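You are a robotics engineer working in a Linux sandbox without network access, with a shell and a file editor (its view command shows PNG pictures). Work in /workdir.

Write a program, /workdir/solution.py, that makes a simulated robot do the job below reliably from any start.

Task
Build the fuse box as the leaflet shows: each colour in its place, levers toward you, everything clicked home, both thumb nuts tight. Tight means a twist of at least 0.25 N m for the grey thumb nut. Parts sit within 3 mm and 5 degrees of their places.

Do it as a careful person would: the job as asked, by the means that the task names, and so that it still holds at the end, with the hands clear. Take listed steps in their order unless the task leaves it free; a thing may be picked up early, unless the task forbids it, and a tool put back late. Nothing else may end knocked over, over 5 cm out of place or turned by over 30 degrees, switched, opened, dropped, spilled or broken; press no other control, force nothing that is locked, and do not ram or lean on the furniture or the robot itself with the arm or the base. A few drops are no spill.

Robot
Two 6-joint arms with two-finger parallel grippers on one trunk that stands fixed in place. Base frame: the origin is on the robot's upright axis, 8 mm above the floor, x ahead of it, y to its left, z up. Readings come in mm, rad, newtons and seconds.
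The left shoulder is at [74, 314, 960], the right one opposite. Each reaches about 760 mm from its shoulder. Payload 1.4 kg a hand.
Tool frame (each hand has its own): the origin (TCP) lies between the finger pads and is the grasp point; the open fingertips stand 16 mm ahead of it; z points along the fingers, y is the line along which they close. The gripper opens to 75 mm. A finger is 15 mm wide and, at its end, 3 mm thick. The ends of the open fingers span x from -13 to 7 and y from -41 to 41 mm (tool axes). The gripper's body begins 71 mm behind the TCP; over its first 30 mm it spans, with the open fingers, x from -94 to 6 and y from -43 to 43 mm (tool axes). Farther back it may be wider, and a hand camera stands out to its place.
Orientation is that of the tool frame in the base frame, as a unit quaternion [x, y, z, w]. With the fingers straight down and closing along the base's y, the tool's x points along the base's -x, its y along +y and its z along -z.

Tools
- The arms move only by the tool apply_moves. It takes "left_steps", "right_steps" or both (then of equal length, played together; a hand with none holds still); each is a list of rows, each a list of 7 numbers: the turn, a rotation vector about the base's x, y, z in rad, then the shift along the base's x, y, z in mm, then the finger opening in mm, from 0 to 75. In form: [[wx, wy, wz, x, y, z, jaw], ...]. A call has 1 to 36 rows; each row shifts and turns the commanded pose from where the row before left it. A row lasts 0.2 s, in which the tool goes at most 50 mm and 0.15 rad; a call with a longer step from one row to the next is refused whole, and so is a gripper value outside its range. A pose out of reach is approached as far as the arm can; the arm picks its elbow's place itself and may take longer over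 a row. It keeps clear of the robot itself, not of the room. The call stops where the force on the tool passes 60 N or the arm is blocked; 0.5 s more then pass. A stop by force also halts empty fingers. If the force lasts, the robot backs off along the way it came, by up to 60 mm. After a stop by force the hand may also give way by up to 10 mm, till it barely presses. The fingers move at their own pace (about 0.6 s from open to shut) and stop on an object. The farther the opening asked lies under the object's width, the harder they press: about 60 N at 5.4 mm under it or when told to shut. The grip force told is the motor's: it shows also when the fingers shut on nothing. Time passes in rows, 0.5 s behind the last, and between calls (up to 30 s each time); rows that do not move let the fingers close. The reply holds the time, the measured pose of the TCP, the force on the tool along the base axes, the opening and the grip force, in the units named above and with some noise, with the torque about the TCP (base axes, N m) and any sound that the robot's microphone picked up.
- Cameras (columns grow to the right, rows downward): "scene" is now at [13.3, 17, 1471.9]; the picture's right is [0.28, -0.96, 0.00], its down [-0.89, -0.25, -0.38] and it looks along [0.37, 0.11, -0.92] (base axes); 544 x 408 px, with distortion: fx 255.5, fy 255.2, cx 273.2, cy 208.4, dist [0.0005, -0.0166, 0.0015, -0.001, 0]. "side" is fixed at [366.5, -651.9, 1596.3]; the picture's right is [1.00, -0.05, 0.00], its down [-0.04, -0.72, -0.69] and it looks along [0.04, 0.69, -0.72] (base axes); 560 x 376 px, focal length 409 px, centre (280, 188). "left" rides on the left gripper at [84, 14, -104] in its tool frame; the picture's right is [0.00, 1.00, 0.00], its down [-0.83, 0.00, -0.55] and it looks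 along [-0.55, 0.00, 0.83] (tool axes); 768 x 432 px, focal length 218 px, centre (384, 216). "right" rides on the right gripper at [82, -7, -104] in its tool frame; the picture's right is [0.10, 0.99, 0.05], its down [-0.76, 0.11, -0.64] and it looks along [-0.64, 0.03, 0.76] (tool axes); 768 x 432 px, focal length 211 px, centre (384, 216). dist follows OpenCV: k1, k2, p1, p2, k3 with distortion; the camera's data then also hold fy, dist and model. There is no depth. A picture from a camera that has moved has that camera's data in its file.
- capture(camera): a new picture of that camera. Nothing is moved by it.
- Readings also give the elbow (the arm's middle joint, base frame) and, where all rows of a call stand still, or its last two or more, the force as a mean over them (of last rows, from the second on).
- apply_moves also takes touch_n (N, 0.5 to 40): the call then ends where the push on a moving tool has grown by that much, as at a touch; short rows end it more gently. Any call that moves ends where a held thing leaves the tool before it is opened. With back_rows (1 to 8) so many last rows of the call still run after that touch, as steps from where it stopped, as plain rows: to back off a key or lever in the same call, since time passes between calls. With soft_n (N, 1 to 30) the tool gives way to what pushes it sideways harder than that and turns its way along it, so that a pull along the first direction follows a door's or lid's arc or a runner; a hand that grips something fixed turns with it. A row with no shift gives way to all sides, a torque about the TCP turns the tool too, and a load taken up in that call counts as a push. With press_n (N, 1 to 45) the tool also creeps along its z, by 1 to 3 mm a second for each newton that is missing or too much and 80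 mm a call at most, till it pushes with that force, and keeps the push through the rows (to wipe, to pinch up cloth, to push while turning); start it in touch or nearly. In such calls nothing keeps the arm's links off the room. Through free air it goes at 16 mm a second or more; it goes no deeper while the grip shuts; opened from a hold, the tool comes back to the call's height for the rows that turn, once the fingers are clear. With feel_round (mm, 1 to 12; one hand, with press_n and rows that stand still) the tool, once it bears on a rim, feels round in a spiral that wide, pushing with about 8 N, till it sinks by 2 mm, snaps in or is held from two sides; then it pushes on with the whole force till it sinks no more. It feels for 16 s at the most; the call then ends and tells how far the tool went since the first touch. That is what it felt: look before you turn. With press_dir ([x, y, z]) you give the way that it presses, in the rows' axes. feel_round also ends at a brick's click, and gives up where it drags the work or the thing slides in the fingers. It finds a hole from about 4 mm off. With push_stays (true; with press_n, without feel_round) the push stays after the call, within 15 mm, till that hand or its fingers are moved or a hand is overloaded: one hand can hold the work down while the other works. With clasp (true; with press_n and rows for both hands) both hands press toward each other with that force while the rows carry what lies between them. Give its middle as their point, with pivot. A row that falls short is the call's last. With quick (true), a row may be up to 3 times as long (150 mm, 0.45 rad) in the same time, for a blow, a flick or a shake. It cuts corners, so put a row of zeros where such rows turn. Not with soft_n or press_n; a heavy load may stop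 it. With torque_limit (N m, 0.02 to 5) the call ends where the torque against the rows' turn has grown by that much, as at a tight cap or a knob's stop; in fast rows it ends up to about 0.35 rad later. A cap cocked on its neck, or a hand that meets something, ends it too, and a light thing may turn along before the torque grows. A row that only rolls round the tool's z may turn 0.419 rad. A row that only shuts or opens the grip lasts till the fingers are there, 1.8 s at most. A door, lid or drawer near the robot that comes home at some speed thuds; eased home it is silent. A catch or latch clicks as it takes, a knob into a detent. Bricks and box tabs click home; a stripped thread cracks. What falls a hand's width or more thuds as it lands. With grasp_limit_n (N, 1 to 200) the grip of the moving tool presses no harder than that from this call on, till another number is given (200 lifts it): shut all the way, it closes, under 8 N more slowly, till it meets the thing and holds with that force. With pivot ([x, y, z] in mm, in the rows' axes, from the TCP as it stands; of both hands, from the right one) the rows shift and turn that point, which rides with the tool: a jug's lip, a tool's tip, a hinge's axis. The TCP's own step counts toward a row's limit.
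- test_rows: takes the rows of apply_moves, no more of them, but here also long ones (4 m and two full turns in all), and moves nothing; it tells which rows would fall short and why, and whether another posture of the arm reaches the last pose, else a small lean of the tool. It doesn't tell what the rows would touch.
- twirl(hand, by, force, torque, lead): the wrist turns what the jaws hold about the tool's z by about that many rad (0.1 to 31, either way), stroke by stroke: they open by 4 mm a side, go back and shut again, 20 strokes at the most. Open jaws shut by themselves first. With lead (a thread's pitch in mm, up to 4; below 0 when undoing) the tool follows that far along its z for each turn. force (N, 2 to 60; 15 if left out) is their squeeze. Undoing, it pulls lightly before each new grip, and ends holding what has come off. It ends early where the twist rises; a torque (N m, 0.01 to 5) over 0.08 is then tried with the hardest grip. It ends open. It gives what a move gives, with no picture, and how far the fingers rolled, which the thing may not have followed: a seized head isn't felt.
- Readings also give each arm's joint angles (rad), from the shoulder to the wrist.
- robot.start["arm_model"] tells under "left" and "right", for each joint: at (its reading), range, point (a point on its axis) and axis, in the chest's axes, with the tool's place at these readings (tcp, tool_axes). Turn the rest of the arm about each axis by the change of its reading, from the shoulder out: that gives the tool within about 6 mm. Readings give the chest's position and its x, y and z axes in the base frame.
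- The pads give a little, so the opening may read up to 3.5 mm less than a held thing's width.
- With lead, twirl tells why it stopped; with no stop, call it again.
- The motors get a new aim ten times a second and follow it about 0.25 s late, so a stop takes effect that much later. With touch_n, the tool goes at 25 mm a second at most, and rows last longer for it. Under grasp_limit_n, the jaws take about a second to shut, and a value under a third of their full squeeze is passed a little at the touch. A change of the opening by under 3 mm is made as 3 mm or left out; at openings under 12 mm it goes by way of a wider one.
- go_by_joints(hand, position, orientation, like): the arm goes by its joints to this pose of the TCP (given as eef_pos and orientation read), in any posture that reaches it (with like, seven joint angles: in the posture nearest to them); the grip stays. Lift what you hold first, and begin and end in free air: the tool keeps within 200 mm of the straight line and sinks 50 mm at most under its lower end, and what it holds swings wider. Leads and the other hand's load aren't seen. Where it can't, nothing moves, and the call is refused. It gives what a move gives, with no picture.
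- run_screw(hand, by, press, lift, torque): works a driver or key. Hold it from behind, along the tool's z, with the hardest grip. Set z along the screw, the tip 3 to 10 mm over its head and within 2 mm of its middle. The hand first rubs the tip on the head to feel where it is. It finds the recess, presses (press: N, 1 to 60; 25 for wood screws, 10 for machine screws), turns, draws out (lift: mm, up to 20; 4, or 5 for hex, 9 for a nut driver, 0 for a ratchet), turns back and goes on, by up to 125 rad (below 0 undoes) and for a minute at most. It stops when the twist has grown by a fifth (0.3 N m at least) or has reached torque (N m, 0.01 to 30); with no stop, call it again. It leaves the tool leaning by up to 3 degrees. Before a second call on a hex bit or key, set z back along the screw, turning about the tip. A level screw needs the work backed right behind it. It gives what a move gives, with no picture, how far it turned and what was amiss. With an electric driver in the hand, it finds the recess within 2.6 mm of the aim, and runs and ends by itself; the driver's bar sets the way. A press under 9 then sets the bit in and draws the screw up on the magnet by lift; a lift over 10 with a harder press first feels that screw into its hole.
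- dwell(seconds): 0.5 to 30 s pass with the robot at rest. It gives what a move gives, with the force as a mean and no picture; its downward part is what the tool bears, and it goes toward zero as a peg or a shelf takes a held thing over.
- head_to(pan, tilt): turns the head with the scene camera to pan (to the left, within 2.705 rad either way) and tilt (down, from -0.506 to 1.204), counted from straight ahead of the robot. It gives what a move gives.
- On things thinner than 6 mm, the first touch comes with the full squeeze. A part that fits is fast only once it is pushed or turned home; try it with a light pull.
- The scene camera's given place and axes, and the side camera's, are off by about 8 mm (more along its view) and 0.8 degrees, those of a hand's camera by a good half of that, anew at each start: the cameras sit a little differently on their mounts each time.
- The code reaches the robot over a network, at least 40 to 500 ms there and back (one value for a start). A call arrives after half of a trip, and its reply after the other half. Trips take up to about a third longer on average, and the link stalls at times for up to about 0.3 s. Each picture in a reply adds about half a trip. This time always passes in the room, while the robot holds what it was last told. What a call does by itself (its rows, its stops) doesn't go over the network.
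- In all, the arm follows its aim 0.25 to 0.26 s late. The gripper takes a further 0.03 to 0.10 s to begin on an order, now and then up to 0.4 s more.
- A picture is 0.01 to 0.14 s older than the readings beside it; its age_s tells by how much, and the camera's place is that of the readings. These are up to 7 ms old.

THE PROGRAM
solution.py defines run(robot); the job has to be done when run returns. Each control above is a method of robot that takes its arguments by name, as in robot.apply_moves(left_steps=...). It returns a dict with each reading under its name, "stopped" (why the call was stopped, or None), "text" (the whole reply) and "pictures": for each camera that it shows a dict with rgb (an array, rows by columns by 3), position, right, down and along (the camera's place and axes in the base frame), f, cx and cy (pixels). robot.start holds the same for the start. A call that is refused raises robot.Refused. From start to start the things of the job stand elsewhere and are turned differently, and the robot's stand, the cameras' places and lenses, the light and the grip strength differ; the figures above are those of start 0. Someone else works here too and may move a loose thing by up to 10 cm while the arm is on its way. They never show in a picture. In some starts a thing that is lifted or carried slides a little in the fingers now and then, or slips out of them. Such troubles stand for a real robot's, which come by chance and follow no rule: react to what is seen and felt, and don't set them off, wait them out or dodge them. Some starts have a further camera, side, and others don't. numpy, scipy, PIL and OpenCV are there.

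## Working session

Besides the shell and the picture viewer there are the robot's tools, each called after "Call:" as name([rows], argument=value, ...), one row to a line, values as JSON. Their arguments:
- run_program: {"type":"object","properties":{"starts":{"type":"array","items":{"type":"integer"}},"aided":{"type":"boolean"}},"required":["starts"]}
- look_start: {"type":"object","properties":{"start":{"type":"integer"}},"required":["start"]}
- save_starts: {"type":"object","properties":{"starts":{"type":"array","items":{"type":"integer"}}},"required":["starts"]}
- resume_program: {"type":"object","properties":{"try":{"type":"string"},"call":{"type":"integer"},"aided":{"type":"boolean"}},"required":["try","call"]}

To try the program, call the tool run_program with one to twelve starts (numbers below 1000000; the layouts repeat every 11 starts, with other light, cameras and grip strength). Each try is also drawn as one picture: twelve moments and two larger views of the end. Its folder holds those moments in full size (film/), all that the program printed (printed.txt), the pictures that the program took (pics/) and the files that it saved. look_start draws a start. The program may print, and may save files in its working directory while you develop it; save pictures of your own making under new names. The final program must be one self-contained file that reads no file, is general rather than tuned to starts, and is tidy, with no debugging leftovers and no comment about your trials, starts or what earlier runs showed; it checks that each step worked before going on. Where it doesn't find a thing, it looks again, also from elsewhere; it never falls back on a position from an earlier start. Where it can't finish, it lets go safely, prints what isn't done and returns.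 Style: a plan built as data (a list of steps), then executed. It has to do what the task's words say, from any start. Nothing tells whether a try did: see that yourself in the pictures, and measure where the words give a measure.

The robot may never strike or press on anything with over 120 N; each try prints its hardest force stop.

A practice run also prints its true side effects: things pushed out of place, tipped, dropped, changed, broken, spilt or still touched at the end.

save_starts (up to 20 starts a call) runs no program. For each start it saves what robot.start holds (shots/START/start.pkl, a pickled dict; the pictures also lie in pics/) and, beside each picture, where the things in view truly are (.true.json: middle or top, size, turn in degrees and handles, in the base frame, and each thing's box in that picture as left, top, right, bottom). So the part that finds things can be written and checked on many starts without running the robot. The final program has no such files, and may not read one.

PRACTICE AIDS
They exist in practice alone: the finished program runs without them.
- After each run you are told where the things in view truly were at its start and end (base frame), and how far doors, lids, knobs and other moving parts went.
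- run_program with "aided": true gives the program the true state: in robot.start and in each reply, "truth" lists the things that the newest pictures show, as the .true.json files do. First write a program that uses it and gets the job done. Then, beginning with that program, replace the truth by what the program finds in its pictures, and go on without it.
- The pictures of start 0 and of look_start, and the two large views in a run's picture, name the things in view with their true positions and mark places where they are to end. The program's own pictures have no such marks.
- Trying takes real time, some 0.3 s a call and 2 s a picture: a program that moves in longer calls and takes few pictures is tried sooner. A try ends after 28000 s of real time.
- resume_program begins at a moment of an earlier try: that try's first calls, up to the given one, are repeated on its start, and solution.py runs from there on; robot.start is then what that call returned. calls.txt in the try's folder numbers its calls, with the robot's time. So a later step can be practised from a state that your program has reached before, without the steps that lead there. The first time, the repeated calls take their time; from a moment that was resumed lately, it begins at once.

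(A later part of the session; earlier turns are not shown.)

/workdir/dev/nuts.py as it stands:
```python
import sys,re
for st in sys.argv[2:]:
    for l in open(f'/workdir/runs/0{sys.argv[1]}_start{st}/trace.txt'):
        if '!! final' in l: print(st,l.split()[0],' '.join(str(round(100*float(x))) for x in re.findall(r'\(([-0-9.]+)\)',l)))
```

```bash
cd /workdir && cat src/k_job.py && cat exp/all.py && cat dev/tail.py && cat dev/build.py && cat dev/sv.py && cat dev/mk.sh
```

```text
# --------------------------------------------------------------------------------------------
# The job
# --------------------------------------------------------------------------------------------

@dataclass(frozen=True)
class Step:
    kind: str
    place: tuple            # in the box
    entry: float            # the height over its place at which the part is lined up
    abuts: bool = False     # whether it has to slide down along a neighbour on its left
    release: float = 0.0    # the height at which it is let go, if the fingers cannot follow it down
    push: tuple = None      # the point on it where fingertips can push it home
    snaps: bool = False     # whether it clicks when it is home
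    proud: float = 1.6      # how high it may stand before that push without being caught on a rim
    on: str = None          # the fitted part that bears it, if that has some play
    hinders: str = None     # parts that it might shut in, and that are moved out of its lee first
    thread: float = 0.0     # the height from which it is screwed down


def device_step(kind, slot, entry=8):
    return Step(kind, (slot * PITCH, 0, 6.2), entry, abuts=True, push=(0, 3, 64), snaps=True, proud=4.5)


PLAN = [
    Step('grommet', (-43.5, 80.25, 5), 20, release=8, push=(0, 0, 16.2)),
    Step('grommet', (43.5, 80.25, 5), 20, release=8, push=(0, 0, 16.2)),
    Step('earth bar', (0, EARTH_Y, 15.8), 12, push=(0, 0, 15), snaps=True, proud=3.5),
    device_step('switch', -4.5),
    *[device_step(colour, slot) for slot, colour in enumerate(ROW[:-1], -3)],
    device_step(ROW[-1], 5, entry=22),
    Step('brown busbar', (0, -39.1, 48.8), 9, push=(0, 0, 11)),
    Step('blue busbar', (0, 39.1, 48.8), 9, push=(0, 0, 11)),
    Step('cover', (0, 0, 22.3), 19, push=(0, -30, 42.9), hinders='nut'),
    Step('strip', (0, STRIP_Y, 65.2), 5, push=(0, 0, 9.8), snaps=True, proud=4.5, on='cover'),
    Step('nut', (-STUD_X, STUD_Y, 65.2), 16, release=7, thread=7),
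    Step('nut', (STUD_X, STUD_Y, 65.2), 16, release=7, thread=7),
]


def run(robot):
    fitter, steps = Fitter(robot), list(PLAN)
    try:
        fitter.find_kit()
        fitter.survey()
        while steps and fitter.bring(steps[0]):
            steps.pop(0)
        fitter.withdraw()
    except Setback as trouble:
        print(trouble)
    print('Not fitted: ' + ', '.join(step.kind for step in steps) if steps else 'The fuse box is built.')
def experiment(F):
    for step in PLAN:
        if step in F.fitted.values(): continue
        if not F.bring(step):
            say('failed', step.kind, F.robot.n)
            if any(F.world.held_by(h) for h in F.hands) or step.kind == 'cover': break
    F.withdraw()

def _hooks():
    look = Crew.look
    def look2(self, hand, *a, **k):
        v = look(self, hand, *a, **k); W = self.world
        self.robot.note(cam=v.pose, gain=hand.gain, palette=hand.palette, scale=W.scale, leaflet=W.leaflet_rel,
                        things=[(t.kind, t.pose, t.shown, t.support, getattr(t.parent, 'side', None)) for t in W.known()],
                        hands={h.side: (h.pose, h.width) for h in self.hands})
        return v
    Crew.look = look2
    spot = Crew.spot
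    def spot2(self, search, parts):
        import fcntl, os
        with suppress(OSError), open(f'/tmp/spot{os.getpid() % 2}.lock', 'w') as lock:
            if len(search.views) > 8: fcntl.flock(lock, fcntl.LOCK_EX)
            return spot(self, search, parts)
        return spot(self, search, parts)
    Crew.spot = spot2
    def wrap(name):
        f = getattr(Fitter, name)
        def g(self, *a, **k):
            open(f'ck{self.robot.n - 1:04d}_{name}.bin', 'wb').write(dump_state(self))
            return f(self, *a, **k)
        setattr(Fitter, name, g)
    for n in CHECKPOINTS:
        if hasattr(Fitter, n): wrap(n)
CHECKPOINTS = ('pick', 'lay', 'hand_over', 'fit', 'tighten', 'push_home', 'drag')
_hooks()
_run = run
import builtins
_R = [None]
def print(*a, **k):
    log(f'[{_R[0].n}] !!', *a)
def say(*a):
    log('##', *a); builtins.print(*a)
def run(robot):
    R = Rec(robot); t = _time.process_time(); _TR[0] = open('trace.txt', 'w'); _R[0] = R
    try:
        if RESUME:
            R.n = RESUME[0] + 1; F = load_state(base64.b64decode(RESUME[1]), R)
        else:
            F = Fitter(R); F.find_kit(); F.survey(); open(f'ck{R.n - 1:04d}_survey.bin', 'wb').write(dump_state(F))
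            log('missing', [p.kind for p in F.world.parts if p.rel is None], f'scale {F.world.scale:.3f}')
        experiment(F)
    except BaseException:
        say(traceback.format_exc()[-700:])
    say(f'calls {R.n} cpu {_time.process_time() - t:.0f}'); R.flush()
def layout(F):
    T=[t for e in F.robot.log for t in e['r'].get('truth',[]) if 'cover' in t['name']]
    C={0:(619,-78),1:(624,-45),3:(555,-375),6:(665,-181),8:(601,-93)}
    return min(C,key=lambda k:np.linalg.norm(np.array(T[0]['centre'][:2])-C[k]))
"""build.py [final] | [exp file] [run start call]"""
import sys, glob, base64
src = ''.join(open(f).read() for f in sorted(glob.glob('/workdir/src/*.py'), key=lambda f: f.replace('_', ' ')))
a = sys.argv[1:]
if a != ['final']:
    for n in ('rec', 'trace', 'ckpt', 'tail'): src += open(f'/workdir/dev/{n}.py').read()
    src += '\n' + open(f'/workdir/exp/{a[0]}.py').read()
    resume = None
    if len(a) > 1:
        f = glob.glob(f'/workdir/runs/{int(a[1]):03d}_start{a[2]}*/ck{int(a[3]):04d}_*.bin')[0]; print(f)
        resume = (int(a[3]), base64.b64encode(open(f, 'rb').read()))
    src += f'\nRESUME = {resume!r}\n'
compile(src, 'solution.py', 'exec'); open('/workdir/solution.py', 'w').write(src); print(len(src))
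"""caches calibrated surveys: python3 dev/sv.py run start"""
exec(open('/workdir/dev/lib.py').read())
class Replay:
    def __init__(s,L):
        s.start=dict(L[0]['r'],pictures={c:decode(p) for c,p in L[0]['r']['pictures'].items()}); s.caps={}; last=None
        for e in L[1:60]:
            if 'left_eef_pos' in e['r']: last=e['r']
            if e['name']=='capture': s.caps.setdefault(e['kw']['camera'],[]).append((e,last))
    def capture(s,camera):
        e,last=s.caps[camera].pop(0)
        if last:
            for h in s.F.hands: h.read(last)
        return dict(pictures={camera:decode(e['r']['pictures'][camera])})
    def head_to(s,**k): pass
class Done(Exception): pass
class Off(Fitter):
    def play(s,*a,**k): pass
    def go_before(s,*a,**k): pass
    def park(s,*a,**k): pass
    def tour(s,hand): return super().tour(hand)[:len(s.robot.caps.get(hand.side,[]))]
    def spot(s,search,parts): s.views=search.views; raise Done
for a in sys.argv[1:]:
    run,st=map(int,a.split('_')); L=loadlog(run,st); R=Replay(L); F=Off(R); R.F=F
    print(a,{k:len(v) for k,v in R.caps.items()},end=' ')
    try: F.find_kit(); F.survey()
    except Done: pass
    truth=[]
    for e in L[:42]:
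        for t in e['r'].get('truth',[]):
            if not any(t['name']==u['name'] and np.linalg.norm(np.subtract(t['centre'],u['centre']))<10 for u in truth): truth.append(t)
    for v in F.views: v.rgb=v.rgb.astype(np.float16)
    open(f'/workdir/dev/sv/{a}.bin','wb').write(dump_state(dict(world=F.world,views=F.views,truth=truth))); print(len(truth),round(F.world.scale,3),flush=True)
#!/bin/bash
# mk.sh first last svs... : mock in two processes
export OMP_NUM_THREADS=1; a=$1; b=$2; shift; shift
printf '%s\n' "$@" | xargs -P2 -I{} sh -c "timeout 1500 python3 /workdir/dev/runmock.py $a $b {} > /tmp/m_{}.txt 2>&1"
for s in "$@"; do grep -hv -e "^   off" -e "^nut \[" -e "^final" /tmp/m_$s.txt | sed 's/^\[0\] //' | cut -c1-150 | uniq | tail -${N:-20}; done
```

```bash
cd /workdir && pkill -f dev/svr.py; cat src/a_head.py src/i_move.py
```

```text
"""Builds the fuse box shown on the leaflet with a two-armed robot.

Every thing is known as a solid model.  Models are drawn as a camera would see them and fitted
to the edges in its pictures, which gives the things' poses and corrects the arms' own readings.
The job is a list of steps (PLAN).  For each step a route of grasps is searched that brings the
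part from where it lies to its place; the route is carried out by sight and touch, and checked.

Lengths are in mm.  A pose is a 4 x 4 matrix in the robot's base frame.
"""
import itertools
import re
from contextlib import contextmanager, nullcontext, suppress
from dataclasses import dataclass
from functools import cache, cached_property

import cv2
import numpy as np
from scipy.ndimage import gaussian_filter
from scipy.spatial.distance import cdist
from scipy.spatial.transform import Rotation



class Setback(Exception):
    """An action did not work out; the step looks again and tries anew."""


# --------------------------------------------------------------------------------------------
# Moving and looking
# --------------------------------------------------------------------------------------------

TOUCH = 5.5     # N; an upward force over this is more than the joints' friction
DROOP = 0.06    # rad; how far a held part may come to hang down
DETOURS = [(0, 0), (60, 0), (0, 60), (60, 60), (120, 0), (0, 120), (120, 60)]   # toward the arm's root, away from the other hand


def between(A, B, mm, degrees=6.0):
    """Poses on the straight way from A to B, at most so far apart."""
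    distance, angle = apart(A, B)
    count = int(max(distance / mm, angle / degrees)) + 1
    return [nudge(A, gap(A, B) * (k + 1) / count) for k in range(count)]


def swing(side, a, b, mm=42.0, degrees=7.8):
    """Poses on the way from one set of joint angles to another, at most so far apart."""
    poses = linkage(side, np.linspace(a, b, 21))[0]
    distance, angle = np.max([apart(A, B) for A, B in zip(poses, poses[1:])], axis=0) * 20
    return list(linkage(side, np.linspace(a, b, int(max(distance / mm, angle / degrees)) + 2)[1:])[0])


def parking(hand):
    return facing(hand.side, [240, 520 * np.sign(ROOT[hand.side][1]), 970])


class Crew:
    """The robot's two hands at work in the world."""

    def __init__(self, robot):
        self.robot, self.world = robot, World(robot.start)
        self.hands = list(self.world.hands.values())
        self.clicked = False        # whether the part in work has been heard to click home, and not to pop out since

    def other(self, hand):
        return self.hands[hand is self.hands[0]]

    def play(self, hand, aims, rest=1, slack=14, **options):
        """Leads the hand through these aims, which are poses as the arm reads them."""
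        aims = [hand.aim] + [T for A, B in zip([hand.aim, *aims], aims) for T in between(A, B, 48, 8.4)]
        aims += aims[-1:] * rest
        rows = [[*np.roll(gap(A, B), 3).tolist(), float(hand.jaw)] for A, B in zip(aims, aims[1:])]
        for first in range(0, len(rows), 36):
            hand.aim = aims[min(first + 36, len(rows))]
            self.send(hand, rows[first:first + 36], **options)
            loaded = braced(hand.side, hand.reached, hand.force[2] * UP, PAD_MIDDLE)
            if apart(hand.reached, hand.aim)[0] > slack + max(2.5 * abs(hand.force[2]), 1.3 * apart(hand.reached, loaded)[0]):
                self.send(hand, [[0] * 6 + rows[-1][6:]] * 3)
                pushed = braced(hand.side, hand.reached, hand.force, PAD_MIDDLE)
                hand.aim = min(hand.aim, loaded if hand.force[2] > TOUCH else hand.reached, key=lambda T: apart(T, pushed))
                raise Setback(f'the {hand.side} arm fell short')
        if np.linalg.norm(hand.force) < TOUCH:      # the robot's own sum of all rows drifts
            hand.aim = nudge(hand.aim, 0.15 * gap(hand.aim, hand.reached))

    def send(self, hand, rows, **options):
        reply = self.robot.apply_moves(**{hand.side + '_steps': rows}, **options)
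        for sound in re.findall('snap|click|pop', reply['text'].partition('heard')[2]):
            self.clicked = sound != 'pop'
        for each in self.hands:
            each.read(reply)
            if reply['stopped']:
                each.aim = each.reached
        if reply['stopped']:
            raise Setback(reply['stopped'].partition(';')[0])

    def open(self, hand, width, **options):
        hand.jaw = min(width, 75.0)
        try:
            self.play(hand, [], rest=2, **options)
        except Setback:     # the jolt of the fingers can end a call
            self.play(hand, [], rest=2, **options)

    def aim_for(self, hand, T, spare=0.6):
        """The aim that brings the tool truly to a pose, or as near to it as the arm reaches with a margin to spare."""
        for _ in range(60):
            q, margin = hand.reach(T)
            if margin > spare:
                return linkage(hand.side, q)[0]
            if (q > LOWEST + 0.02).all() and (q < HIGHEST - 0.02).all():
                T = shift((margin - spare - 0.5) * unit((apply(T, WRIST) - ROOT[hand.side]) * [1, 1, 0])) @ T
            else:
                q = np.clip(q, LOWEST + 0.04, HIGHEST - 0.04)
                T = nudge(T, gap(T, hand.arm.place(q) @ hand.rel) * [0, 0, 0, 0.3, 0.3, 0.3])
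        raise Setback('a pose is out of reach')

    def aimed_pose(self, hand):
        """Where the tool would truly be if it were at its aim."""
        return hand.arm.place(joints(hand.side, hand.aim)[0]) @ hand.rel

    def straight(self, hand, A, B, pace, spare=0.6):
        aims = [self.aim_for(hand, T, spare) for T in [A] + between(A, B, pace)]
        return [T for a, b in zip(aims, aims[1:]) for T in between(a, b, 40)]

    def line(self, hand, T, pace=20.0, **options):
        return self.play(hand, self.straight(hand, self.aimed_pose(hand), T, pace), **options)

    def step(self, hand, vector, pace=20.0, **options):
        return self.line(hand, shift(vector) @ self.aimed_pose(hand), pace, **options)

    def settle(self, hand, T, tolerance, points=None, tries=8):
        """Corrects the aim till the points (tool frame) are where this pose has them.  Returns their miss."""
        points = np.array([[0, -15, TIP], [0, 15, TIP]]) if points is None else points
        lags = []
        for attempt in range(tries + 1):
            miss = np.linalg.norm((apply(T, points) - apply(hand.pose, points)) * [1, 1, 0.5], axis=1).max()
            lags.append(np.linalg.norm(gap(hand.pose, self.aimed_pose(hand))[:2]))
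            held_up = hand.force[2] > TOUCH or lags[-1] > lags[0] + 3.5
            if miss < tolerance * (1 + 0.05 * attempt) or attempt == tries or held_up:
                return miss
            self.line(hand, nudge(self.aimed_pose(hand), gap(hand.pose, T) * (0.9 if miss > 2 else 0.65)))

    def room_between(self, hand, poses, sunk=0.0):
        """For each pose of a hand, about its distance from the other arm, even if that sinks so far.

        The robot keeps its arms apart as it reads them, so that counts as well as where they truly are."""
        other = self.other(hand)
        true = [poses, np.array([other.pose, raised(other.pose, -sunk)])]
        read = [linkage(each.side, each.reach(T)[0])[0] for each, T in zip((hand, other), true)]
        return np.min([least_gap(arm_balls(hand.side, A), arm_balls(other.side, B)) for A, B in (true, read)], axis=(0, 2))

    def free(self, hand, poses, relief):
        """Whether the hand, with what it holds, is well clear of everything at each pose."""
        poses, part = np.array(poses), self.world.held_by(hand)
        widths = [hand.width] if part else np.linspace(0, max(hand.jaw, hand.width), 3)
        clear = np.isfinite(sum(relief.cost(poses, width, CLEAR) for width in widths))
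        if part:
            points = apply(part.rel, skin([block(*zip(part.shape.low, part.shape.high), 'hand')], 12))
            clear &= (relief.over(poses, points, CLEAR) > DROOP * np.linalg.norm(points, axis=1)).all(1)
        return clear

    def clear_above(self, hand, T, relief):
        """The lowest pose over T at which the hand is well clear."""
        poses = [raised(T, height) for height in range(0, 200, 4)]
        return poses[np.argmax(np.r_[self.free(hand, poses, relief)[:-1], True])]

    def way_to(self, hand, T, relief, sunk=0.0):
        """Aims that take the hand to a pose that is well clear, over what is in the way and round the other arm."""
        start = self.aimed_pose(hand)
        lifted = self.clear_above(hand, start, relief)
        rooms = self.room_between(hand, np.array([lifted, T]), sunk)
        enough = min(rooms[0] - 3, max(rooms[1] - 3, -5), 14 + sunk / 2)

        def detour(end, room, inward, aside, level):
            wrist = apply(end, WRIST)
            ways = unit(np.array([ROOT[hand.side] - wrist, wrist - apply(self.other(hand).pose, WRIST)]) * [1, 1, 0])
            return shift([inward, aside] @ ways * (room < 200) + max(level - end[2, 3], 0) * UP) @ end

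        for sideways, extra in itertools.product(DETOURS, (-np.inf, 0, 25, 50, 80, 120, 170)):
            with suppress(Setback):
                level = max(lifted[2, 3], T[2, 3]) + extra
                A, B = (detour(end, room, *sideways, level) for end, room in zip((lifted, T), rooms))
                up = self.straight(hand, start, lifted, 25) + self.straight(hand, lifted, A, 25, 2.7)
                a, b = (joints(hand.side, aim)[0] for aim in (up[-1], self.aim_for(hand, B, 2.7)))
                way = swing(hand.side, a + hand.arm.bends(a), b + hand.arm.bends(b), 10, 4)
                way = np.array(between(lifted, A, 10) + way + between(B, T, 10)[:-1])
                if self.room_between(hand, way, sunk).min() > enough:
                    free = self.free(hand, raised(way, 2), relief)
                    if free[min(np.argmax(free), 4):].all():
                        return up + swing(hand.side, a, b) + self.straight(hand, B, T, 25, 2.7)

    def travel(self, hand, T, relief):
        aims = self.way_to(hand, T, relief)
        if not aims:
            raise Setback(f'there is no free way for the {hand.side} hand')
        self.play(hand, aims)

    def park(self, hand):
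        if apart(hand.aim, parking(hand))[0] > 60:
            self.travel(hand, parking(hand), self.world.relief())

    def photo(self, hand):
        view = View(self.robot.capture(camera=hand.side)['pictures'][hand.side])
        view.develop(hand.gain, hand.palette)
        return view

    def look(self, hand, *things):
        """Takes a picture and corrects the estimates by it.  The things named may have slid."""
        view = self.photo(hand)
        self.world.enter(hand, view)
        self.world.take_bearings(hand, view)
        for thing in things:
            self.world.catch_up(view, thing)
        self.world.observe(hand, view)
        return view

    def search_for(self, part, view):
        view.own = [item for item in view.own if item[0] is not part.shape]
        return Search([view], self.world, [part])

    def examine(self, hand, part):
        """Looks at a part from near by, to make sure of where and which way round it is."""
        view = self.look(hand, part)
        search = self.search_for(part, view)
        if part.shown >= 25:
            if not isinstance(part.parent, Hand) and (part.support < 0.12 or search.has_moved(part)):
                self.world.lose(part)
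                raise Setback(f'the {part.kind} is not where it was')
            if not self.make_out(search, part):
                raise Setback(f'the {part.kind} is not as it seemed')
        return view

    def make_out(self, search, part):
        """Adds what the views tell about how a part lies.  Tells whether the estimate stands."""
        poses, odds = search.rivals(part)
        part.doubts = np.maximum(part.doubts + odds, -1)
        if part.doubts.max() > 0.02:
            T, part.doubts = poses[part.doubts.argmax()], np.array([-min(part.doubts.max(), 0.15)])
        elif (T := search.out_of_step(part)) is None:
            return True
        self.world.put(part, T, part.parent, spread(1.0, 40 / part.shape.radius))
        return False

    def vantage(self, hand, target, distance, relief, toward=UP, unlike=()):
        """A tool pose whose camera sees the target from about this distance and direction, and its cost."""
        turns = np.array([turn('x', side) @ turn('y', -pitch) @ turn('z', roll) for side in (-50, -25, 0, 25, 50)
                          for pitch in range(-15, 61, 15) for roll in range(-105, 106, 30)])
        rays = unit(np.array([[0, -0.3, 1], [-0.5, -0.25, 1], [0.5, -0.25, 1]]))
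        factors = np.repeat([1, 1.25, 1.55, 1.9], len(rays))
        aims = apply(hand.camera.rel, np.tile(rays, (4, 1)) * distance * factors[:, None])
        poses = (facing(hand.side, target) @ turns[:, None] @ np.array([shift(-aim) for aim in aims])).reshape(-1, 4, 4)
        sight = (poses @ hand.camera.rel)[:, :3, 3] - target
        cost = 3 * np.tile(factors, len(turns)) - 4 * unit(sight) @ unit(toward) + reach_cost(hand, poses) * 2
        cost += 0.15 * abs(hand.reach(poses)[0] - hand.arm.q).max(1)
        for view in unlike:
            cost += 2.5 * np.exp(-(np.linalg.norm(unit(sight) - unit(view.pose[:3, 3] - target), axis=1) / 0.5) ** 2)
        some = np.argsort(cost)[:min(600, np.isfinite(cost).sum())]
        line = target + unit(sight[some])[:, None] * np.arange(25, 150, 8)[:, None]
        cost[some] += 4 * (relief.over(np.eye(4)[None], line.reshape(-1, 3), BARE).reshape(len(some), -1).min(1) < 0)
        for centre, radius in zip(apply(self.other(hand).pose, BALLS[2:, :3]), BALLS[2:, 3]):
            cost[some] += 2 * (np.linalg.norm(line - centre, axis=2).min(1) < 0.8 * radius)
        return poses[some], cost[some]

    def look_at(self, hand, target, distance, blind=False, **wishes):
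        """Brings the camera before a target.  `blind`: keeps over the height that any part may have."""
        self.go_before(hand, target, distance, blind, **wishes)
        return self.look(hand)

    def go_before(self, hand, target, distance, blind=False, **wishes):
        world = self.world
        poses, cost = self.vantage(hand, target, distance, world.relief(), **wishes)
        extra = [(Shape([block(600, 330, (0, blind), 'unknown')]), world.board.pose)] if blind else []
        extra += [(part.shape, part.pose) for part in [world.held_by(self.other(hand))] if part]
        relief = world.relief(extra=extra)
        if not world.held_by(hand):
            hand.jaw = 15.0
        room = self.room_between(hand, poses, 25)
        cost += relief.cost(poses, 15, WIDE) + np.where(room > 32, 40 / np.maximum(room, 32), np.inf)
        for k in np.argsort(cost)[:min(40, np.isfinite(cost).sum()):8]:
            aims = self.way_to(hand, poses[k], relief, 25)
            if aims:
                return self.play(hand, aims)
        raise Setback('there is no place to look from')

    def find_kit(self):
        """Takes the hands out of the way, and finds the box roughly with the head's camera."""
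        world = self.world
        for hand in self.hands:
            self.play(hand, swing(hand.side, *(joints(hand.side, T)[0] for T in (hand.aim, parking(hand)))))
        for pan in (None, 0, -0.4, 0.4):
            if pan is not None:
                self.robot.head_to(pan=pan, tilt=1.1)
            view = View(self.robot.capture(camera='scene')['pictures']['scene'])
            likeness, T = find_base(view, world.kit_shapes(), shift(480, 0, 748) @ turn('z', -90), 360, range(-40, 41, 4))
            if likeness > 0.45:
                world.put(world.board, T, None, spread(0, 0))
                return world.put(world.base, T, world.board, spread(0, 0))
        raise Setback('the box is not in sight')

    def tour(self, hand):
        """The spots that a hand looks at in a survey, with distances and directions."""
        k = -np.sign(ROOT[hand.side][1])
        spots = [(0, 0, 330, 0.3, -0.6), (0, 0, 280, 0.9, 0), (0, 0, 280, -0.3, -0.6), (70, 190, 250, 0, 0),
                 (230, 130, 260, -0.3, -0.1), (380, 130, 260, 0.5, -0.2), (400, -30, 260, 0.4, -0.2),
                 (300, -40, 250, 0, -0.7), (200, -70, 250, -0.2, 0)]
        board = self.world.board.pose
        return [(apply(board, [k * x, y, 10]), distance, board[:3, :3] @ [k * a, b, 1]) for x, y, distance, a, b in spots]

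    def survey(self):
        """Learns the arms' errors, the kit's size and colours, and where the loose parts lie."""
        world, taken = self.world, []
        for part in world.parts:
            if part.parent is world.board:
                world.lose(part)
        world.doubt()
        for hand in self.hands:
            for number, (target, distance, toward) in enumerate(self.tour(hand)):
                self.go_before(hand, target, distance, 95 if number else 130, toward=toward)
                view = self.photo(hand)
                world.enter(hand, view)
                if number < 3 and not (number and world.base.seen) and all(part.rel is None for part in world.parts):
                    world.assume(hand, world.base, find_base(view, world.kit_shapes(), world.base.pose, 90, range(-9, 10, 3))[1])
                world.calibrate(hand, view)
                taken.append((hand, hand.width, view))
            self.park(hand)
            views = [view for each, _, view in taken if each is hand]
            gain, hand.palette = learn_colours(views, world.items())
            hand.gain = hand.gain * gain
            for view in views:
                view.develop(gain, hand.palette)
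        world.doubt()
        for play, (hand, width, view) in itertools.product((0, 1), taken):      # for the arms, then for the views' poses
            parked = hand.arm.q
            hand.open_to(width)
            world.enter(hand, view)
            world.loosen(hand, play * spread(1, 0.25), hand.pose @ shift(WRIST))
            world.calibrate(hand, view)
            hand.arm.read(parked)
        world.fix_scale()
        search = Search([view for *_, view in taken], world)
        search.explain(world.items()[:-1])
        T, support = search.settle(Shape(leaflet_model(208, 'white')), world.scenery()[-1][1], (12, 12, 8, 5, 3))
        if support > 0.15:
            world.leaflet_rel = inv(world.board.pose) @ T
        self.spot(search, world.parts)

    def spot(self, search, parts):
        """Finds these parts in the search's views.  Devices that lie on their side are told apart last."""
        world = self.world
        for lying in (False, True):
            for part in parts:
                kind = KINDS[part.kind]
                if part.rel is not None:
                    continue
                search.explain(world.items())
                rests = kind.rests[:1] if part.kind in ROW and not lying else kind.rests
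                T = search.find(part, rests, kind.paints + ('white',) * (lying and part.kind in ROW), 0.35 if lying else 0.45)
                if T is not None:
                    world.put(part, T, world.board, spread(1.0, 40 / part.shape.radius))
                    part.doubts = np.array([kind.unlikeliness(T) - kind.unlikeliness(T @ A) for A in kind.look_alikes])
                    self.make_out(search, part)
```

```bash
cd /workdir && export OMP_NUM_THREADS=1 && (python3 dev/sv.py 29_69 29_73 29_74 & python3 dev/sv.py 29_71 29_75 29_72; wait) 2>&1 | tail -20; python3 dev/nuts.py 29 68 71 72 75 | cut -c1-200
```

```text
29_71 {'scene': 1, 'left': 9, 'right': 18} 16 0.957
29_75 {'scene': 1, 'left': 14, 'right': 10} 16 0.97
29_69 {'scene': 1, 'left': 9, 'right': 17} 16 0.972
29_73 {'scene': 1, 'left': 11, 'right': 15} 16 0.96
29_72 {'scene': 1, 'left': 14, 'right': 9} 16 1.031
29_74 {'scene': 1, 'left': 13, 'right': 13} 16 1.014
68 [1122] 33 45 45 45 48
68 [1290] 21 25 38 26 38 36 42 40 53 58
71 [1388] 21 24 30 32 40 31 29 17 35 38 46 53 56
71 [1577] 21 32 33 31 31 37 36 35 37 37 35 37 43 43 47 42 43 48 50
72 [1397] 30 55 52
72 [1629] 26 37 35 41 46 46 46 65
75 [1333] 29 42 44 44 46 49
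75 [1484] 18 22 25 39 42 37 41 48 39 60
```

```bash
cd /workdir && export OMP_NUM_THREADS=1 && ./q "pmap(detect,['29_69','29_73','29_74','29_71','29_75','29_72'])" 2>&1 | cut -c1-260 | tail -30
```

```text
29_69 51s [('cover', 'd30 tilt0/0'), ('blue busbar', 'd19 tilt90/90'), ('brown busbar', 'd17 tilt1/0'), ('earth bar', 'd27 tilt92/90'), ('grommet', 'd32 tilt1/0'), ('grommet', 'MISSING'), ('switch', 'd16 tilt91/90')] ['earth bar 0.13/0.19']
29_73 50s [('grommet', 'd16 tilt1/0')] []
29_71 53s [('blue busbar', 'd7 tilt100/112'), ('grommet', 'd18 tilt23/25')] ['blue busbar 0.07/0.28']
29_74 54s [] []
29_75 54s [('blue busbar', 'd1 tilt98/114')] ['blue busbar -0.05/0.30']
29_72 56s [] []
```

```bash
cd /workdir && cat src/j_work.py
```

```text
# --------------------------------------------------------------------------------------------
# Handling parts
# --------------------------------------------------------------------------------------------

IN_HAND = np.array([0.8, 0.15, 0.8, 0.7 * DEG, 1.0 * DEG, 0.7 * DEG])    # how a part may shift when it is gripped
LIGHT_PUSH, FIRM_PUSH, HARD_PUSH = 7.0, 18.0, 48.0      # N
SNUG, TIGHT = 0.18, 0.45        # N m
HOLD_POINTS = [(x, -68, 42.9) for x in (-100, -50, 0, 50, 100)]     # on the cover
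PATIENCE = 20       # setbacks in one step; after half of them, all is surveyed anew
DITHER = [(0, 0, 0.7), (0, 0, 2.5), (1, 0, -1), (-1, 0, 1), (0, 1, 4), (0, -1, 0), (1.7, 1, -2.5), (-1.7, -1, 2.5),
          (1.7, -1, 0), (-1.7, 1, 0)]       # mm to the right, mm away, and degrees of lean to the right


class Fitter(Crew):
    def __init__(self, robot):
        super().__init__(robot)
        self.fitted = {}

    def seat(self, step):
        """The place for a step's part, counted from the base or from the fitted part that bears it."""
        place = np.array(step.place) * self.world.scale
        for part, done in self.fitted.items():
            if done.kind == step.on:
                return part.pose @ shift(place - np.array(done.place) * self.world.scale)
        return self.world.base.pose @ shift(place)

    def nearest_hand(self, point):
        free = [hand for hand in self.hands if not self.world.held_by(hand)]
        return min(free, key=lambda hand: np.linalg.norm(point - ROOT[hand.side]))

    def seek(self, parts):
        """Looks for lost parts: where they were last, then all over the table, and at last on other things."""
        world, views = self.world, []
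        rounds = [[(self.nearest_hand(p), np.r_[p[:2], world.ground(p)[0]], distance, UP) for distance in (240, 280, 280, 320)]
                  for p in (part.last_place for part in parts) if p is not None]
        rounds += [[(hand, *spot) for spot in self.tour(hand)] for hand in self.hands]
        for spots in rounds:
            for hand, target, distance, toward in spots:
                self.park(self.other(hand))
                views.append(self.look_at(hand, target, distance, 95, toward=toward, unlike=views))
            self.spot(Search(views, world), parts)
            if any(part.rel is not None for part in parts):
                return
        self.spot(Rummage(views, world), parts)

    def take(self, hand, part, grasp):
        """Shuts the fingers on a part and makes it the hand's.  The pads centre it and square it up."""
        world, grasps = self.world, grasps_of(part.kind, self.world.scale)
        G, width = grasps.poses[grasp], grasps.widths[grasp]
        self.open(hand, 0, grasp_limit_n=200)
        if not width - 4 < hand.width < width + 2.5:
            missed = f'the fingers shut to {hand.width:.1f} mm, not {width:.1f} mm'
            self.open(hand, max(width, hand.width) + 9)
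            if not isinstance(part.parent, Hand):
                world.lose(part)
            raise Setback(missed)
        off = gap(shift(PAD_MIDDLE), inv(hand.pose) @ part.pose @ G @ shift(PAD_MIDDLE)) * [1, 0, 1, 0, 1, 0]
        pads = hand.pose @ shift(PAD_MIDDLE)
        world.put(part, pads @ twist(off) @ shift(-PAD_MIDDLE) @ inv(G), hand, IN_HAND, pads)
        part.grasp, part.hold, part.grip_width = grasp, G, hand.width

    @contextmanager
    def way_back(self, hand):
        """After a setback, takes the hand back to a little over where it is now."""
        start = self.aimed_pose(hand)
        try:
            yield
        except Setback:
            self.line(hand, raised(start, 8), 10)
            raise

    def pick(self, part, leg):
        world, hand, grasps = self.world, leg.hand, grasps_of(part.kind, self.world.scale)
        self.park(self.other(hand))
        world.put(part, leg.pose, part.parent, spread(1.5, 60 / part.shape.radius, 0.4))
        relief, opening = world.relief(), grasps.askew(part.pose, leg.skew)[1][leg.grasp]

        def tool():
            return off_ground(world, *grasps.askew(part.pose, leg.skew))[leg.grasp]

        hand.jaw = opening
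        hand.open_to(opening)
        height = self.clear_above(hand, raised(tool(), 16), relief)[2, 3] - tool()[2, 3]
        self.travel(hand, raised(tool(), height), relief)
        views = [self.examine(hand, part)]
        for side in (1, -1):
            if part.doubts.max() > -0.3:
                self.go_before(hand, part.centre, 170, toward=side * part.pose[:3, 2] * [1, 1, 0] + 0.7 * UP, unlike=views)
                views.append(self.examine(hand, part))
        if len(views) > 1:
            hand.jaw = opening
            self.travel(hand, raised(tool(), height), relief)
            self.look(hand)
        self.settle(hand, raised(tool(), height - 6), 1.0)
        self.look(hand)
        self.settle(hand, raised(tool(), height - 6), 1.0)
        with self.way_back(hand):
            self.step(hand, (6 - height) * UP, 8)
            self.look(hand)
            if self.settle(hand, tool(), 0.8, tries=3) > 2.5:
                raise Setback(f'the fingers do not get round the {part.kind}')
            if part.centre[2] < world.ground(part.centre)[0] + 4:       # a thin part is taken right at the ground
                self.step(hand, -2.5 * UP, 2)
            self.take(hand, part, leg.grasp)
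        self.step(hand, 3 * UP, 3)
        self.line(hand, self.clear_above(hand, self.aimed_pose(hand), world.relief()), 12)
        self.check_grip(hand)
        self.examine(hand, part)

    def drag(self, part, leg):
        """Sets the shut fingertips lightly on a part and slides it along."""
        world, hand, relief = self.world, leg.hand, self.world.relief()
        self.park(self.other(hand))
        self.open(hand, 0)
        world.put(part, leg.pose, world.board, spread(2, 80 / part.shape.radius, 0.15))
        tip = lowest_tip(leg.tool)

        def tool(height):
            moved = apply(part.pose @ inv(leg.pose) @ leg.tool - leg.tool, tip)
            return shift(moved * [1, 1, 0] + height * UP) @ leg.tool

        self.travel(hand, self.clear_above(hand, tool(16), relief), relief)
        self.examine(hand, part)
        self.line(hand, tool(4), 8)
        self.look(hand)
        self.settle(hand, tool(2), 1.0, [tip], 4)
        loads = [braced(hand.side, hand.aim, share * LIGHT_PUSH * UP, tip) for share in np.linspace(0, 1, 5)]
        way = self.straight(hand, raised(self.aimed_pose(hand), -2), shift(leg.way) @ tool(0), 7)
        loads += [braced(hand.side, aim, LIGHT_PUSH * (UP - 0.3 * unit(leg.way)), tip) for aim in way]
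        self.play(hand, loads, rest=2, slack=30)
        self.play(hand, between(hand.aim, way[-1], 4, 1), slack=30)
        world.put(part, shift(leg.way) @ part.pose, world.board, spread(4, 5, 0.1))
        self.line(hand, self.clear_above(hand, raised(self.aimed_pose(hand), 16), world.relief()), 6)
        self.examine(hand, part)

    def check_grip(self, hand):
        part = self.world.held_by(hand)
        if part and hand.width < min(0.8 + part.grip_width / 4, part.grip_width - 0.8):
            self.world.lose(part)
            raise Setback(f'the {part.kind} has slipped out')

    def check_hold(self, hand, part, *things):
        """Sees how the part sits in the fingers."""
        world, pads = self.world, hand.pose @ shift(PAD_MIDDLE)
        self.check_grip(hand)
        world.loosen(part, IN_HAND * 0.5, pads)
        view = self.look(hand, part, *things)
        if part.shown >= 25 and not part.seen:
            T, support = self.search_for(part, view).swung(part, pads)
            if support > 0.25:
                world.put(part, T, hand, 2 * IN_HAND, pads)
        if note_slide(part):
            raise Setback(f'the {part.kind} has slid in the fingers')

    def let_go(self, hand, part, parent, T):
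        """Opens the fingers and lifts them.  The part is expected to come to rest at T."""
        self.open(hand, max(hand.width + 9, 15))
        distance, angle = apart(part.pose, T)
        self.line(hand, raised(self.aimed_pose(hand), 10), 10)
        self.world.put(part, T, parent, spread(1 + distance / 3, 50 / part.shape.radius + angle / 2))
        self.line(hand, self.clear_above(hand, raised(self.aimed_pose(hand), 5), self.world.relief()), 10)
        self.look(hand, self.world.base, part)

    def lay(self, part, leg):
        world, hand, relief = self.world, part.parent, self.world.relief()
        self.park(self.other(hand))
        self.travel(hand, self.clear_above(hand, leg.pose @ inv(part.rel), relief), relief)
        self.check_hold(hand, part)
        self.settle(hand, raised(leg.pose @ inv(part.rel), 4), 1.5, apply(part.rel, part.shape.corners))
        self.lower(hand, (leg.pose @ inv(part.rel))[2, 3] - 0.7)
        self.ease(hand)
        self.let_go(hand, part, world.board, part.pose)
        for _ in range(4):
            self.open(hand, 0)
            if hand.width < 1.5:
                return
            self.wipe(hand, relief)

    def wipe(self, hand, relief):
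        """Levers off what clings to a finger, by setting the fingers on the ground at another slant."""
        tips = self.aimed_pose(hand) @ shift(0, 0, TIP)
        poses = np.array([tips @ turn('y', pitch) @ shift(0, 0, -TIP) for pitch in (-30, 30)])
        self.open(hand, hand.width + 20)
        self.line(hand, poses[np.argmin(reach_cost(hand, raised(poses, -25)) + relief.cost(poses, hand.width) + poses[:, 2, 2])])
        self.lower(hand, hand.pose[2, 3] - 45)
        self.step(hand, 35 * UP, 8)

    def hand_over(self, part, leg):
        world, giver, taker, grasps = self.world, part.parent, leg.hand, grasps_of(part.kind, self.world.scale)
        G, relief = grasps.poses[leg.grasp], world.relief()
        self.park(taker)
        self.travel(giver, leg.pose @ inv(part.rel), relief)
        self.check_hold(giver, part)
        taker.jaw = grasps.openings[leg.grasp] + 4
        self.travel(taker, part.pose @ G @ shift(0, 0, -60), relief)
        self.examine(taker, part)
        with self.way_back(taker):
            for back, tolerance in ((35, 3), (18, 1.2), (0, 0.8)):
                self.settle(taker, part.pose @ G @ shift(0, 0, -back), tolerance)
                self.look(taker)
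            self.look(giver)
            self.settle(taker, part.pose @ G, 0.8)
            self.take(taker, part, leg.grasp)
        self.open(giver, giver.width + 12)
        self.line(giver, self.aimed_pose(giver) @ shift(0, 0, -50), 12)
        self.look(giver)
        self.park(giver)

    def fit(self, part, leg, step):
        """Puts a held part into its place, lets go of it, and pushes it home if it is not there yet."""
        world, hand, self.clicked = self.world, part.parent, False

        def home():
            return self.clicked if step.snaps else self.in_place(part, step)

        if not self.insert(part, leg, step):
            self.lay(part, Route(world, part).put_down())
            raise Setback(f'the {part.kind} does not go into its place')
        self.ease(hand)
        self.let_go(hand, part, world.base, self.seat(step) @ shift(0, 0, step.thread) @ leg.pose)
        if step.push and not home():
            self.push_home(part, step)
        if not home():
            raise Setback(f'the {part.kind} is not home')

    def insert(self, part, leg, step):
        """Lowers a held part into its place, a little to another side each time, till it goes in."""
        world, hand, relief = self.world, part.parent, self.world.relief()
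        aside, middle, pushes = 4 * step.abuts, shift(part.shape.middle), 3 if step.abuts else 1

        def tool(height, x=0.0, y=0.0, lean=0.0):
            return self.seat(step) @ shift(x, y, height) @ middle @ turn('y', lean) @ inv(middle) @ leg.pose @ inv(part.rel)

        def align(T, tolerance, tries=8):
            return self.settle(hand, T, tolerance, apply(part.rel, part.shape.corners), tries)

        def look():
            for eye in eyes:
                self.look(eye)

        def offsets():
            corners = apply(part.rel, part.shape.corners)
            return apply(hand.pose, corners) - apply(tool(0), corners)

        def height():
            return np.percentile(offsets()[:, 2], 70)

        def sinks():
            self.lower(hand, tool(step.release)[2, 3])
            if height() > step.release + step.proud:
                self.rub(hand, part)
                self.lower(hand, tool(step.release)[2, 3])
            world.loosen(part, IN_HAND, hand.pose @ shift(PAD_MIDDLE))
            look()
            return self.clicked or height() < step.release + 4.5 and np.linalg.norm(offsets().mean(0)[:2]) < 3

        self.park(self.other(hand))
        self.travel(hand, self.clear_above(hand, tool(step.entry, aside), relief), relief)
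        self.jog(0.5)
        self.check_hold(hand, part, world.base)
        for level in np.arange(step.entry + 2, height() + 12, 16)[::-1]:
            align(tool(min(level, max(height(), step.entry + 2)), aside), 1.8, 3)
        for x, y, lean in DITHER:
            eyes = self.watch(hand, part) + [hand]
            for tolerance in (1.0, 0.6):
                look()
                miss = align(tool(step.entry, x + aside / 10, y, lean * step.abuts), tolerance)
            if miss < 3.5 and sinks():
                self.park(self.other(hand))
                force, pushes = min(HARD_PUSH, 4 / abs(leverage(hand.side, hand.arm.q, PAD_MIDDLE)[3:, 2]).max()), pushes - 1
                if not step.snaps or self.clicked or self.press(hand, force, PAD_MIDDLE, step):
                    return True
                if force < 0.9 * HARD_PUSH or not pushes:
                    return True
            self.step(hand, (tool(max(step.entry + 1, height() + 3))[2, 3] - self.aimed_pose(hand)[2, 3]) * UP, 6)
            self.jog(1.0)
            self.check_hold(hand, part, world.base)
        return False

    def jog(self, size):
        """Allows for the box having been pushed a little, and the cover on it within its play."""
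        world = self.world
        world.loosen(world.board, spread(0.2 * size, 0.04 * size, 0))
        world.loosen(world.base, spread(size, 0.4 * size, 0.1))
        for part, step in self.fitted.items():
            if part.kind == 'cover':
                world.fade(part, inv(world.base.pose) @ self.seat(step), 1 - 0.25 * size, spread(1, 0.5, 0.4))

    def in_place(self, part, step):
        """Whether a part is seen to sit in its place, or on the thread over it."""
        middle = shift(part.shape.middle)
        offs = [gap(self.seat(step) @ middle, part.pose @ twin @ middle) for twin in KINDS[part.kind].twins]
        off = min(offs, key=lambda off: np.linalg.norm(off[3:]))
        if step.thread:
            off[2], off[5] = max(off[2] - step.thread - 2, 0), 0
        return part.seen and np.linalg.norm(off[:3]) < 2.5 and np.linalg.norm(off[3:]) < (4.5 + step.thread) * DEG

    def watch(self, hand, part):
        """Brings the other hand's camera to see a held part from the side.  Lists that hand if it gets there."""
        watcher, top = self.other(hand), apply(part.pose, part.shape.high * UP)
        side = unit(np.cross(UP, hand.camera.pose[:3, 3] - hand.pose[:3, 3]))
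        try:
            self.go_before(watcher, top, 190, toward=side * np.sign(side @ (ROOT[watcher.side] - top)) + UP)
        except Setback:
            return []
        return [watcher]

    def lower(self, hand, level):
        """Goes down in short steps till the tool is at a level, or touches something."""
        for _ in range(12):
            if hand.force[2] < TOUCH and hand.pose[2, 3] > level + 0.7:
                self.step(hand, max(level - hand.pose[2, 3], -4) * UP, 2, rest=2)

    def rub(self, hand, part):
        """Circles and twists a part that bears lightly on a rim, so that it finds its way in."""
        start, centre = self.aimed_pose(hand), shift(part.centre)
        sizes, angles = np.sin(np.linspace(0, np.pi, 24)), np.arange(24) * 50 * DEG
        moves = [shift(2.8 * size * np.cos(a), 2.8 * size * np.sin(a), 0) @ turn('z', 1.2 * size * np.sin(0.6 * a))
                 for size, a in zip(sizes, angles)]
        self.play(hand, [self.aim_for(hand, centre @ move @ inv(centre) @ start) for move in moves], rest=2)
        self.jog(0.5)

    def touch(self, hands, thing, points, avoided=None):
        """Sets a hand's shut fingertips on one of some points of a thing, clear of the other hand's `avoided` poses."""
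        world, relief, ways = self.world, self.world.relief(), []
        for hand, point in itertools.product(hands, points):
            poses = facing(hand.side, apply(thing.pose, point)) @ LEANS @ shift(0, 0, -TIP)
            cost = reach_cost(hand, poses) + relief.cost(raised(poses, 5), 0) + 8 * (1 + poses[:, 2, 2]) + abs(poses[:, 2, 1])
            if avoided is not None:
                room = least_gap(arm_balls(hand.side, poses), arm_balls(self.other(hand).side, avoided)).min(1)
                cost += np.where(room > 35, 100 / np.maximum(room, 35), np.inf)
            ways.append((cost.min(), hand, inv(thing.pose) @ poses[np.argmin(cost)]))
        cost, hand, G = min(ways, key=lambda way: way[0])
        if not np.isfinite(cost):
            return None
        self.park(self.other(hand))
        self.open(hand, 0)
        high = self.clear_above(hand, thing.pose @ G, relief)
        height = high[2, 3] - (thing.pose @ G)[2, 3]
        self.travel(hand, high, relief)
        self.look(hand, world.base)
        self.settle(hand, raised(thing.pose @ G, height - 5), 1.0, [[0, 0, TIP]])
        self.step(hand, (5 - height) * UP, 4)
        self.lower(hand, hand.pose[2, 3] - 8)
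        return hand

    def push_home(self, part, step):
        """Pushes a part down with shut fingertips."""
        world = self.world
        proud = part.centre[2] - apply(self.seat(step), part.shape.middle)[2]
        point = apply(inv(part.pose) @ raised(self.seat(step), proud), np.array(step.push) * world.scale)
        hand = self.touch(self.hands, part, [point])
        if hand:
            self.press(hand, HARD_PUSH if step.snaps else FIRM_PUSH, [0, 0, TIP], step)
            self.step(hand, 25 * UP)
            world.put(part, raised(part.pose, -proud), world.base, spread(2, 2))
            self.look(hand, world.base)

    @contextmanager
    def pressing(self, hand, force, point, slant=0.0):
        """Pushes down ever harder, till something snaps home or the force is reached, and later eases off.

        With a `slant`, that share of the push goes toward the left of the box."""
        start, load = hand.aim, np.zeros(3)
        up, out = UP + slant * self.world.base.pose[:3, 0], unit((apply(hand.pose, WRIST) - ROOT[hand.side]) * [1, 1, 0])
        spot = flexed(hand.side, hand.arm.q, hand.force * UP, point)
        try:
            for _ in range(16):
                strayed = (flexed(hand.side, hand.arm.q, hand.force * UP, point) - spot) * [1, 1, 0]
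                if self.clicked or hand.force[2] > force - 1.5 or np.linalg.norm(strayed) > 8.5:
                    break
                aside = hand.force - hand.force[2] * up
                aside -= 0.75 * out * (out @ aside)     # friction shows most along the arm
                load += min(4.5, force - hand.force[2]) * up + 0.6 * (strayed if np.linalg.norm(strayed) > 3.5 else -aside)
                self.play(hand, between(hand.aim, braced(hand.side, start, load, point), 5, 2.5), rest=2)
            yield
        finally:
            self.play(hand, between(hand.aim, start, 8, 4), rest=2)

    def press(self, hand, force, point, step):
        with self.pressing(hand, force, point, 0.06 * step.abuts):
            return self.clicked

    def ease(self, hand):
        for _ in range(5):
            if hand.force[2] > 3:
                self.step(hand, 0.55 * hand.force[2] * UP, 6, rest=2)

    def longest_stroke(self, step, relief, opening):
        """The hand and grasp that turn a nut the farthest in one stroke, and the stroke's headings."""
        found, headings = [], np.arange(540, 0, -7.5)
        for hand, lean in itertools.product(self.hands, range(-20, 56, 5)):
            G = shift(0, 0, 13) @ turn('y', 180 - lean) @ shift(-PAD_MIDDLE)
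            poses = self.seat(step) @ np.array([turn('z', heading) for heading in headings]) @ G
            cost = np.maximum(reach_cost(hand, poses), reach_cost(hand, raised(poses, 15))) + relief.cost(poses, opening)
            for count in range(4, 25):
                worst = np.lib.stride_tricks.sliding_window_view(cost, count).max(1)
                first = np.argmin(worst)
                found.append((worst[first] + 60 / count + abs(lean) / 50, hand, G, headings[first:first + count]))
        cost, *stroke = min(found, key=lambda stroke: stroke[0])
        if not np.isfinite(cost):
            raise Setback('no hand can turn the nut')
        return stroke

    def tighten(self, part, step):
        """Screws a nut down while the other hand holds the box."""
        world, opening = self.world, 2 * part.shape.high[0] + 19
        hand, G, headings = self.longest_stroke(step, world.relief([part]), opening)
        cover = next(thing for thing in self.fitted if thing.kind == 'cover')

        def tool(heading):
            return self.seat(step) @ turn('z', heading) @ G

        stroke = np.array([raised(tool(heading), height) for heading in headings for height in (0, 50)])
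        helper = self.touch([self.other(hand)], cover, np.array(HOLD_POINTS) * world.scale, stroke)
        if not helper:
            self.park(self.other(hand))
        with self.pressing(helper, FIRM_PUSH, [0, 0, TIP]) if helper else nullcontext():
            hand.jaw = opening
            self.travel(hand, self.clear_above(hand, raised(tool(headings[0]), 20), world.relief()), world.relief())
            self.jog(0.5)
            self.look(hand, world.base, part)
            if not self.in_place(part, step):
                world.put(part, part.pose, world.board, spread(1, 3))
                raise Setback('the nut is not on its stud')
            self.settle(hand, raised(tool(headings[0]), 18), 1.5, [PAD_MIDDLE], 3)
            self.line(hand, tool(headings[0]), 8)
            try:
                tight = any(self.turn_nut(hand, part, tool, headings, turned > 8 * 360)
                            for turned in np.arange(0, 11 * 360, np.ptp(headings)))
            finally:
                self.open(hand, opening)
            self.line(hand, self.clear_above(hand, raised(self.aimed_pose(hand), 20), world.relief()), 10)
            self.park(hand)
        if not tight:
            if (part.pose - self.seat(step))[2, 3] > step.thread - 1:
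                world.put(part, part.pose, world.board, spread(1, 3))     # it has not caught, and can be lifted off
            raise Setback('the nut does not get tight')

    def turn_nut(self, hand, part, tool, headings, overdue):
        """One stroke with a grip that slips before the thread is hurt, and a hard one if the nut is snug."""
        opening = hand.jaw

        def swivel(headings):
            self.play(hand, [self.aim_for(hand, tool(heading)) for heading in headings], rest=2)
            return hand.torque[2]

        def grip(force):
            self.world.loosen(part, spread(0.2, 0.3, 3), part.pose)
            self.jog(0.3)
            self.look(hand)
            self.settle(hand, tool(headings[0]), 1.5, [PAD_MIDDLE], 2)
            self.open(hand, 0, grasp_limit_n=force)
            if hand.width < 1.6 * part.shape.high[0]:
                raise Setback('the fingers miss the nut')

        def go_back(last):
            self.open(hand, opening)
            self.play(hand, [self.aim_for(hand, tool(heading)) for heading in headings[headings >= last][::-1]])

        grip(18)
        snug = swivel(headings) > SNUG or overdue
        print('nut', hand.torque, hand.force.round(), hand.width, snug, _fmt(inv(tool(0)) @ part.pose), _fmt(self.world.base.rel))
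        go_back(headings[-1])
        if not snug:
            return False
        grip(200)
        twists = [0.0] * 3
        for heading in np.arange(headings[0], headings[-1], -3.0)[1:]:
            twists.append(swivel([heading]))
            if np.mean(twists[-4:]) >= TIGHT or min(twists[-2:]) >= 1.1 * TIGHT:
                print('final', twists)
                swivel([heading + 3])
                return True
            if len(twists) > 10 and max(twists[-3:]) < SNUG - 0.04:
                break
        print('final', twists)
        go_back(heading)
        return False

    def bring(self, step):
        """Takes a part of the step's kind from where it lies to its place.  Tells whether that has worked."""
        actions = {'drag': self.drag, 'pick': self.pick, 'lay': self.lay, 'pass': self.hand_over,
                   'fit': lambda part, leg: self.fit(part, leg, step)}
        shunned, part, leg, placed, setbacks = [], None, None, False, 0
        for _ in range(6 * PATIENCE):
            try:
                if placed:
                    if step.thread:
                        self.tighten(part, step)
                    self.fitted[part] = step
                    return True
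                if setbacks == PATIENCE // 2:
                    shunned, setbacks = [], setbacks + 1
                    self.withdraw()
                    self.survey()
                if leg and leg.then and not note_slide(part):
                    leg = leg.then
                else:
                    part, leg = self.choose(step, shunned)
                if leg.action == 'pick' and part.kind == step.kind:
                    shunned.append((leg.hand, leg.grasp))
                actions[leg.action](part, leg)
                placed = leg.action == 'fit'
            except Setback as trouble:
                print(f'{step.kind}: {trouble}')
                leg, placed, setbacks = None, placed and part.parent is self.world.base, setbacks + 1
                if setbacks > PATIENCE:
                    break
        return False

    def choose(self, step, shunned):
        """The part that is easiest to bring, or one that is in its way, and its next leg."""
        world, goal = self.world, raised(self.seat(step), step.release)
        for hand in self.hands:
            self.check_grip(hand)
            if part := world.held_by(hand):
                leg = part.kind == step.kind and Route(world, part, goal, shunned).next_leg()
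                return part, leg or Route(world, part).put_down()
        wanted = [part for part in world.parts if part.kind == step.kind and part not in self.fitted]
        if all(part.rel is None for part in wanted):
            self.seek(wanted)
        loose = [part for part in world.parts if part.rel is not None and part not in self.fitted]
        wanted = [part for part in wanted if part in loose]
        for part, other in itertools.product(wanted, loose):
            if other.kind == step.hinders and (later := Route(world, other).cost_beside(part, goal)) > 6:
                now, first, leg = first_move(world, other, loose)
                if now + (2 if first is other else now) < later:
                    return first, leg
        for target in (goal, None):     # if no route is seen, it may help to lay the part down anew
            ways = [first_move(world, part, loose, target, shunned) for part in wanted]
            if any(leg for *_, leg in ways):
                return min(ways, key=lambda way: way[0])[1:]
        for part in wanted:
            world.lose(part)
        raise Setback('no way to bring it is found' if wanted else 'it is not in sight')

    def withdraw(self):
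        """Lays down what the hands hold, and takes them away from the work."""
        for hand in sorted(self.hands, key=lambda hand: not self.world.held_by(hand)):
            for _ in range(3):
                with suppress(Setback):
                    self.check_grip(hand)
                    if part := self.world.held_by(hand):
                        self.lay(part, Route(self.world, part).put_down())
            with suppress(Setback):
                self.open(hand, max(hand.width + 9, 15))
                self.park(hand)
```

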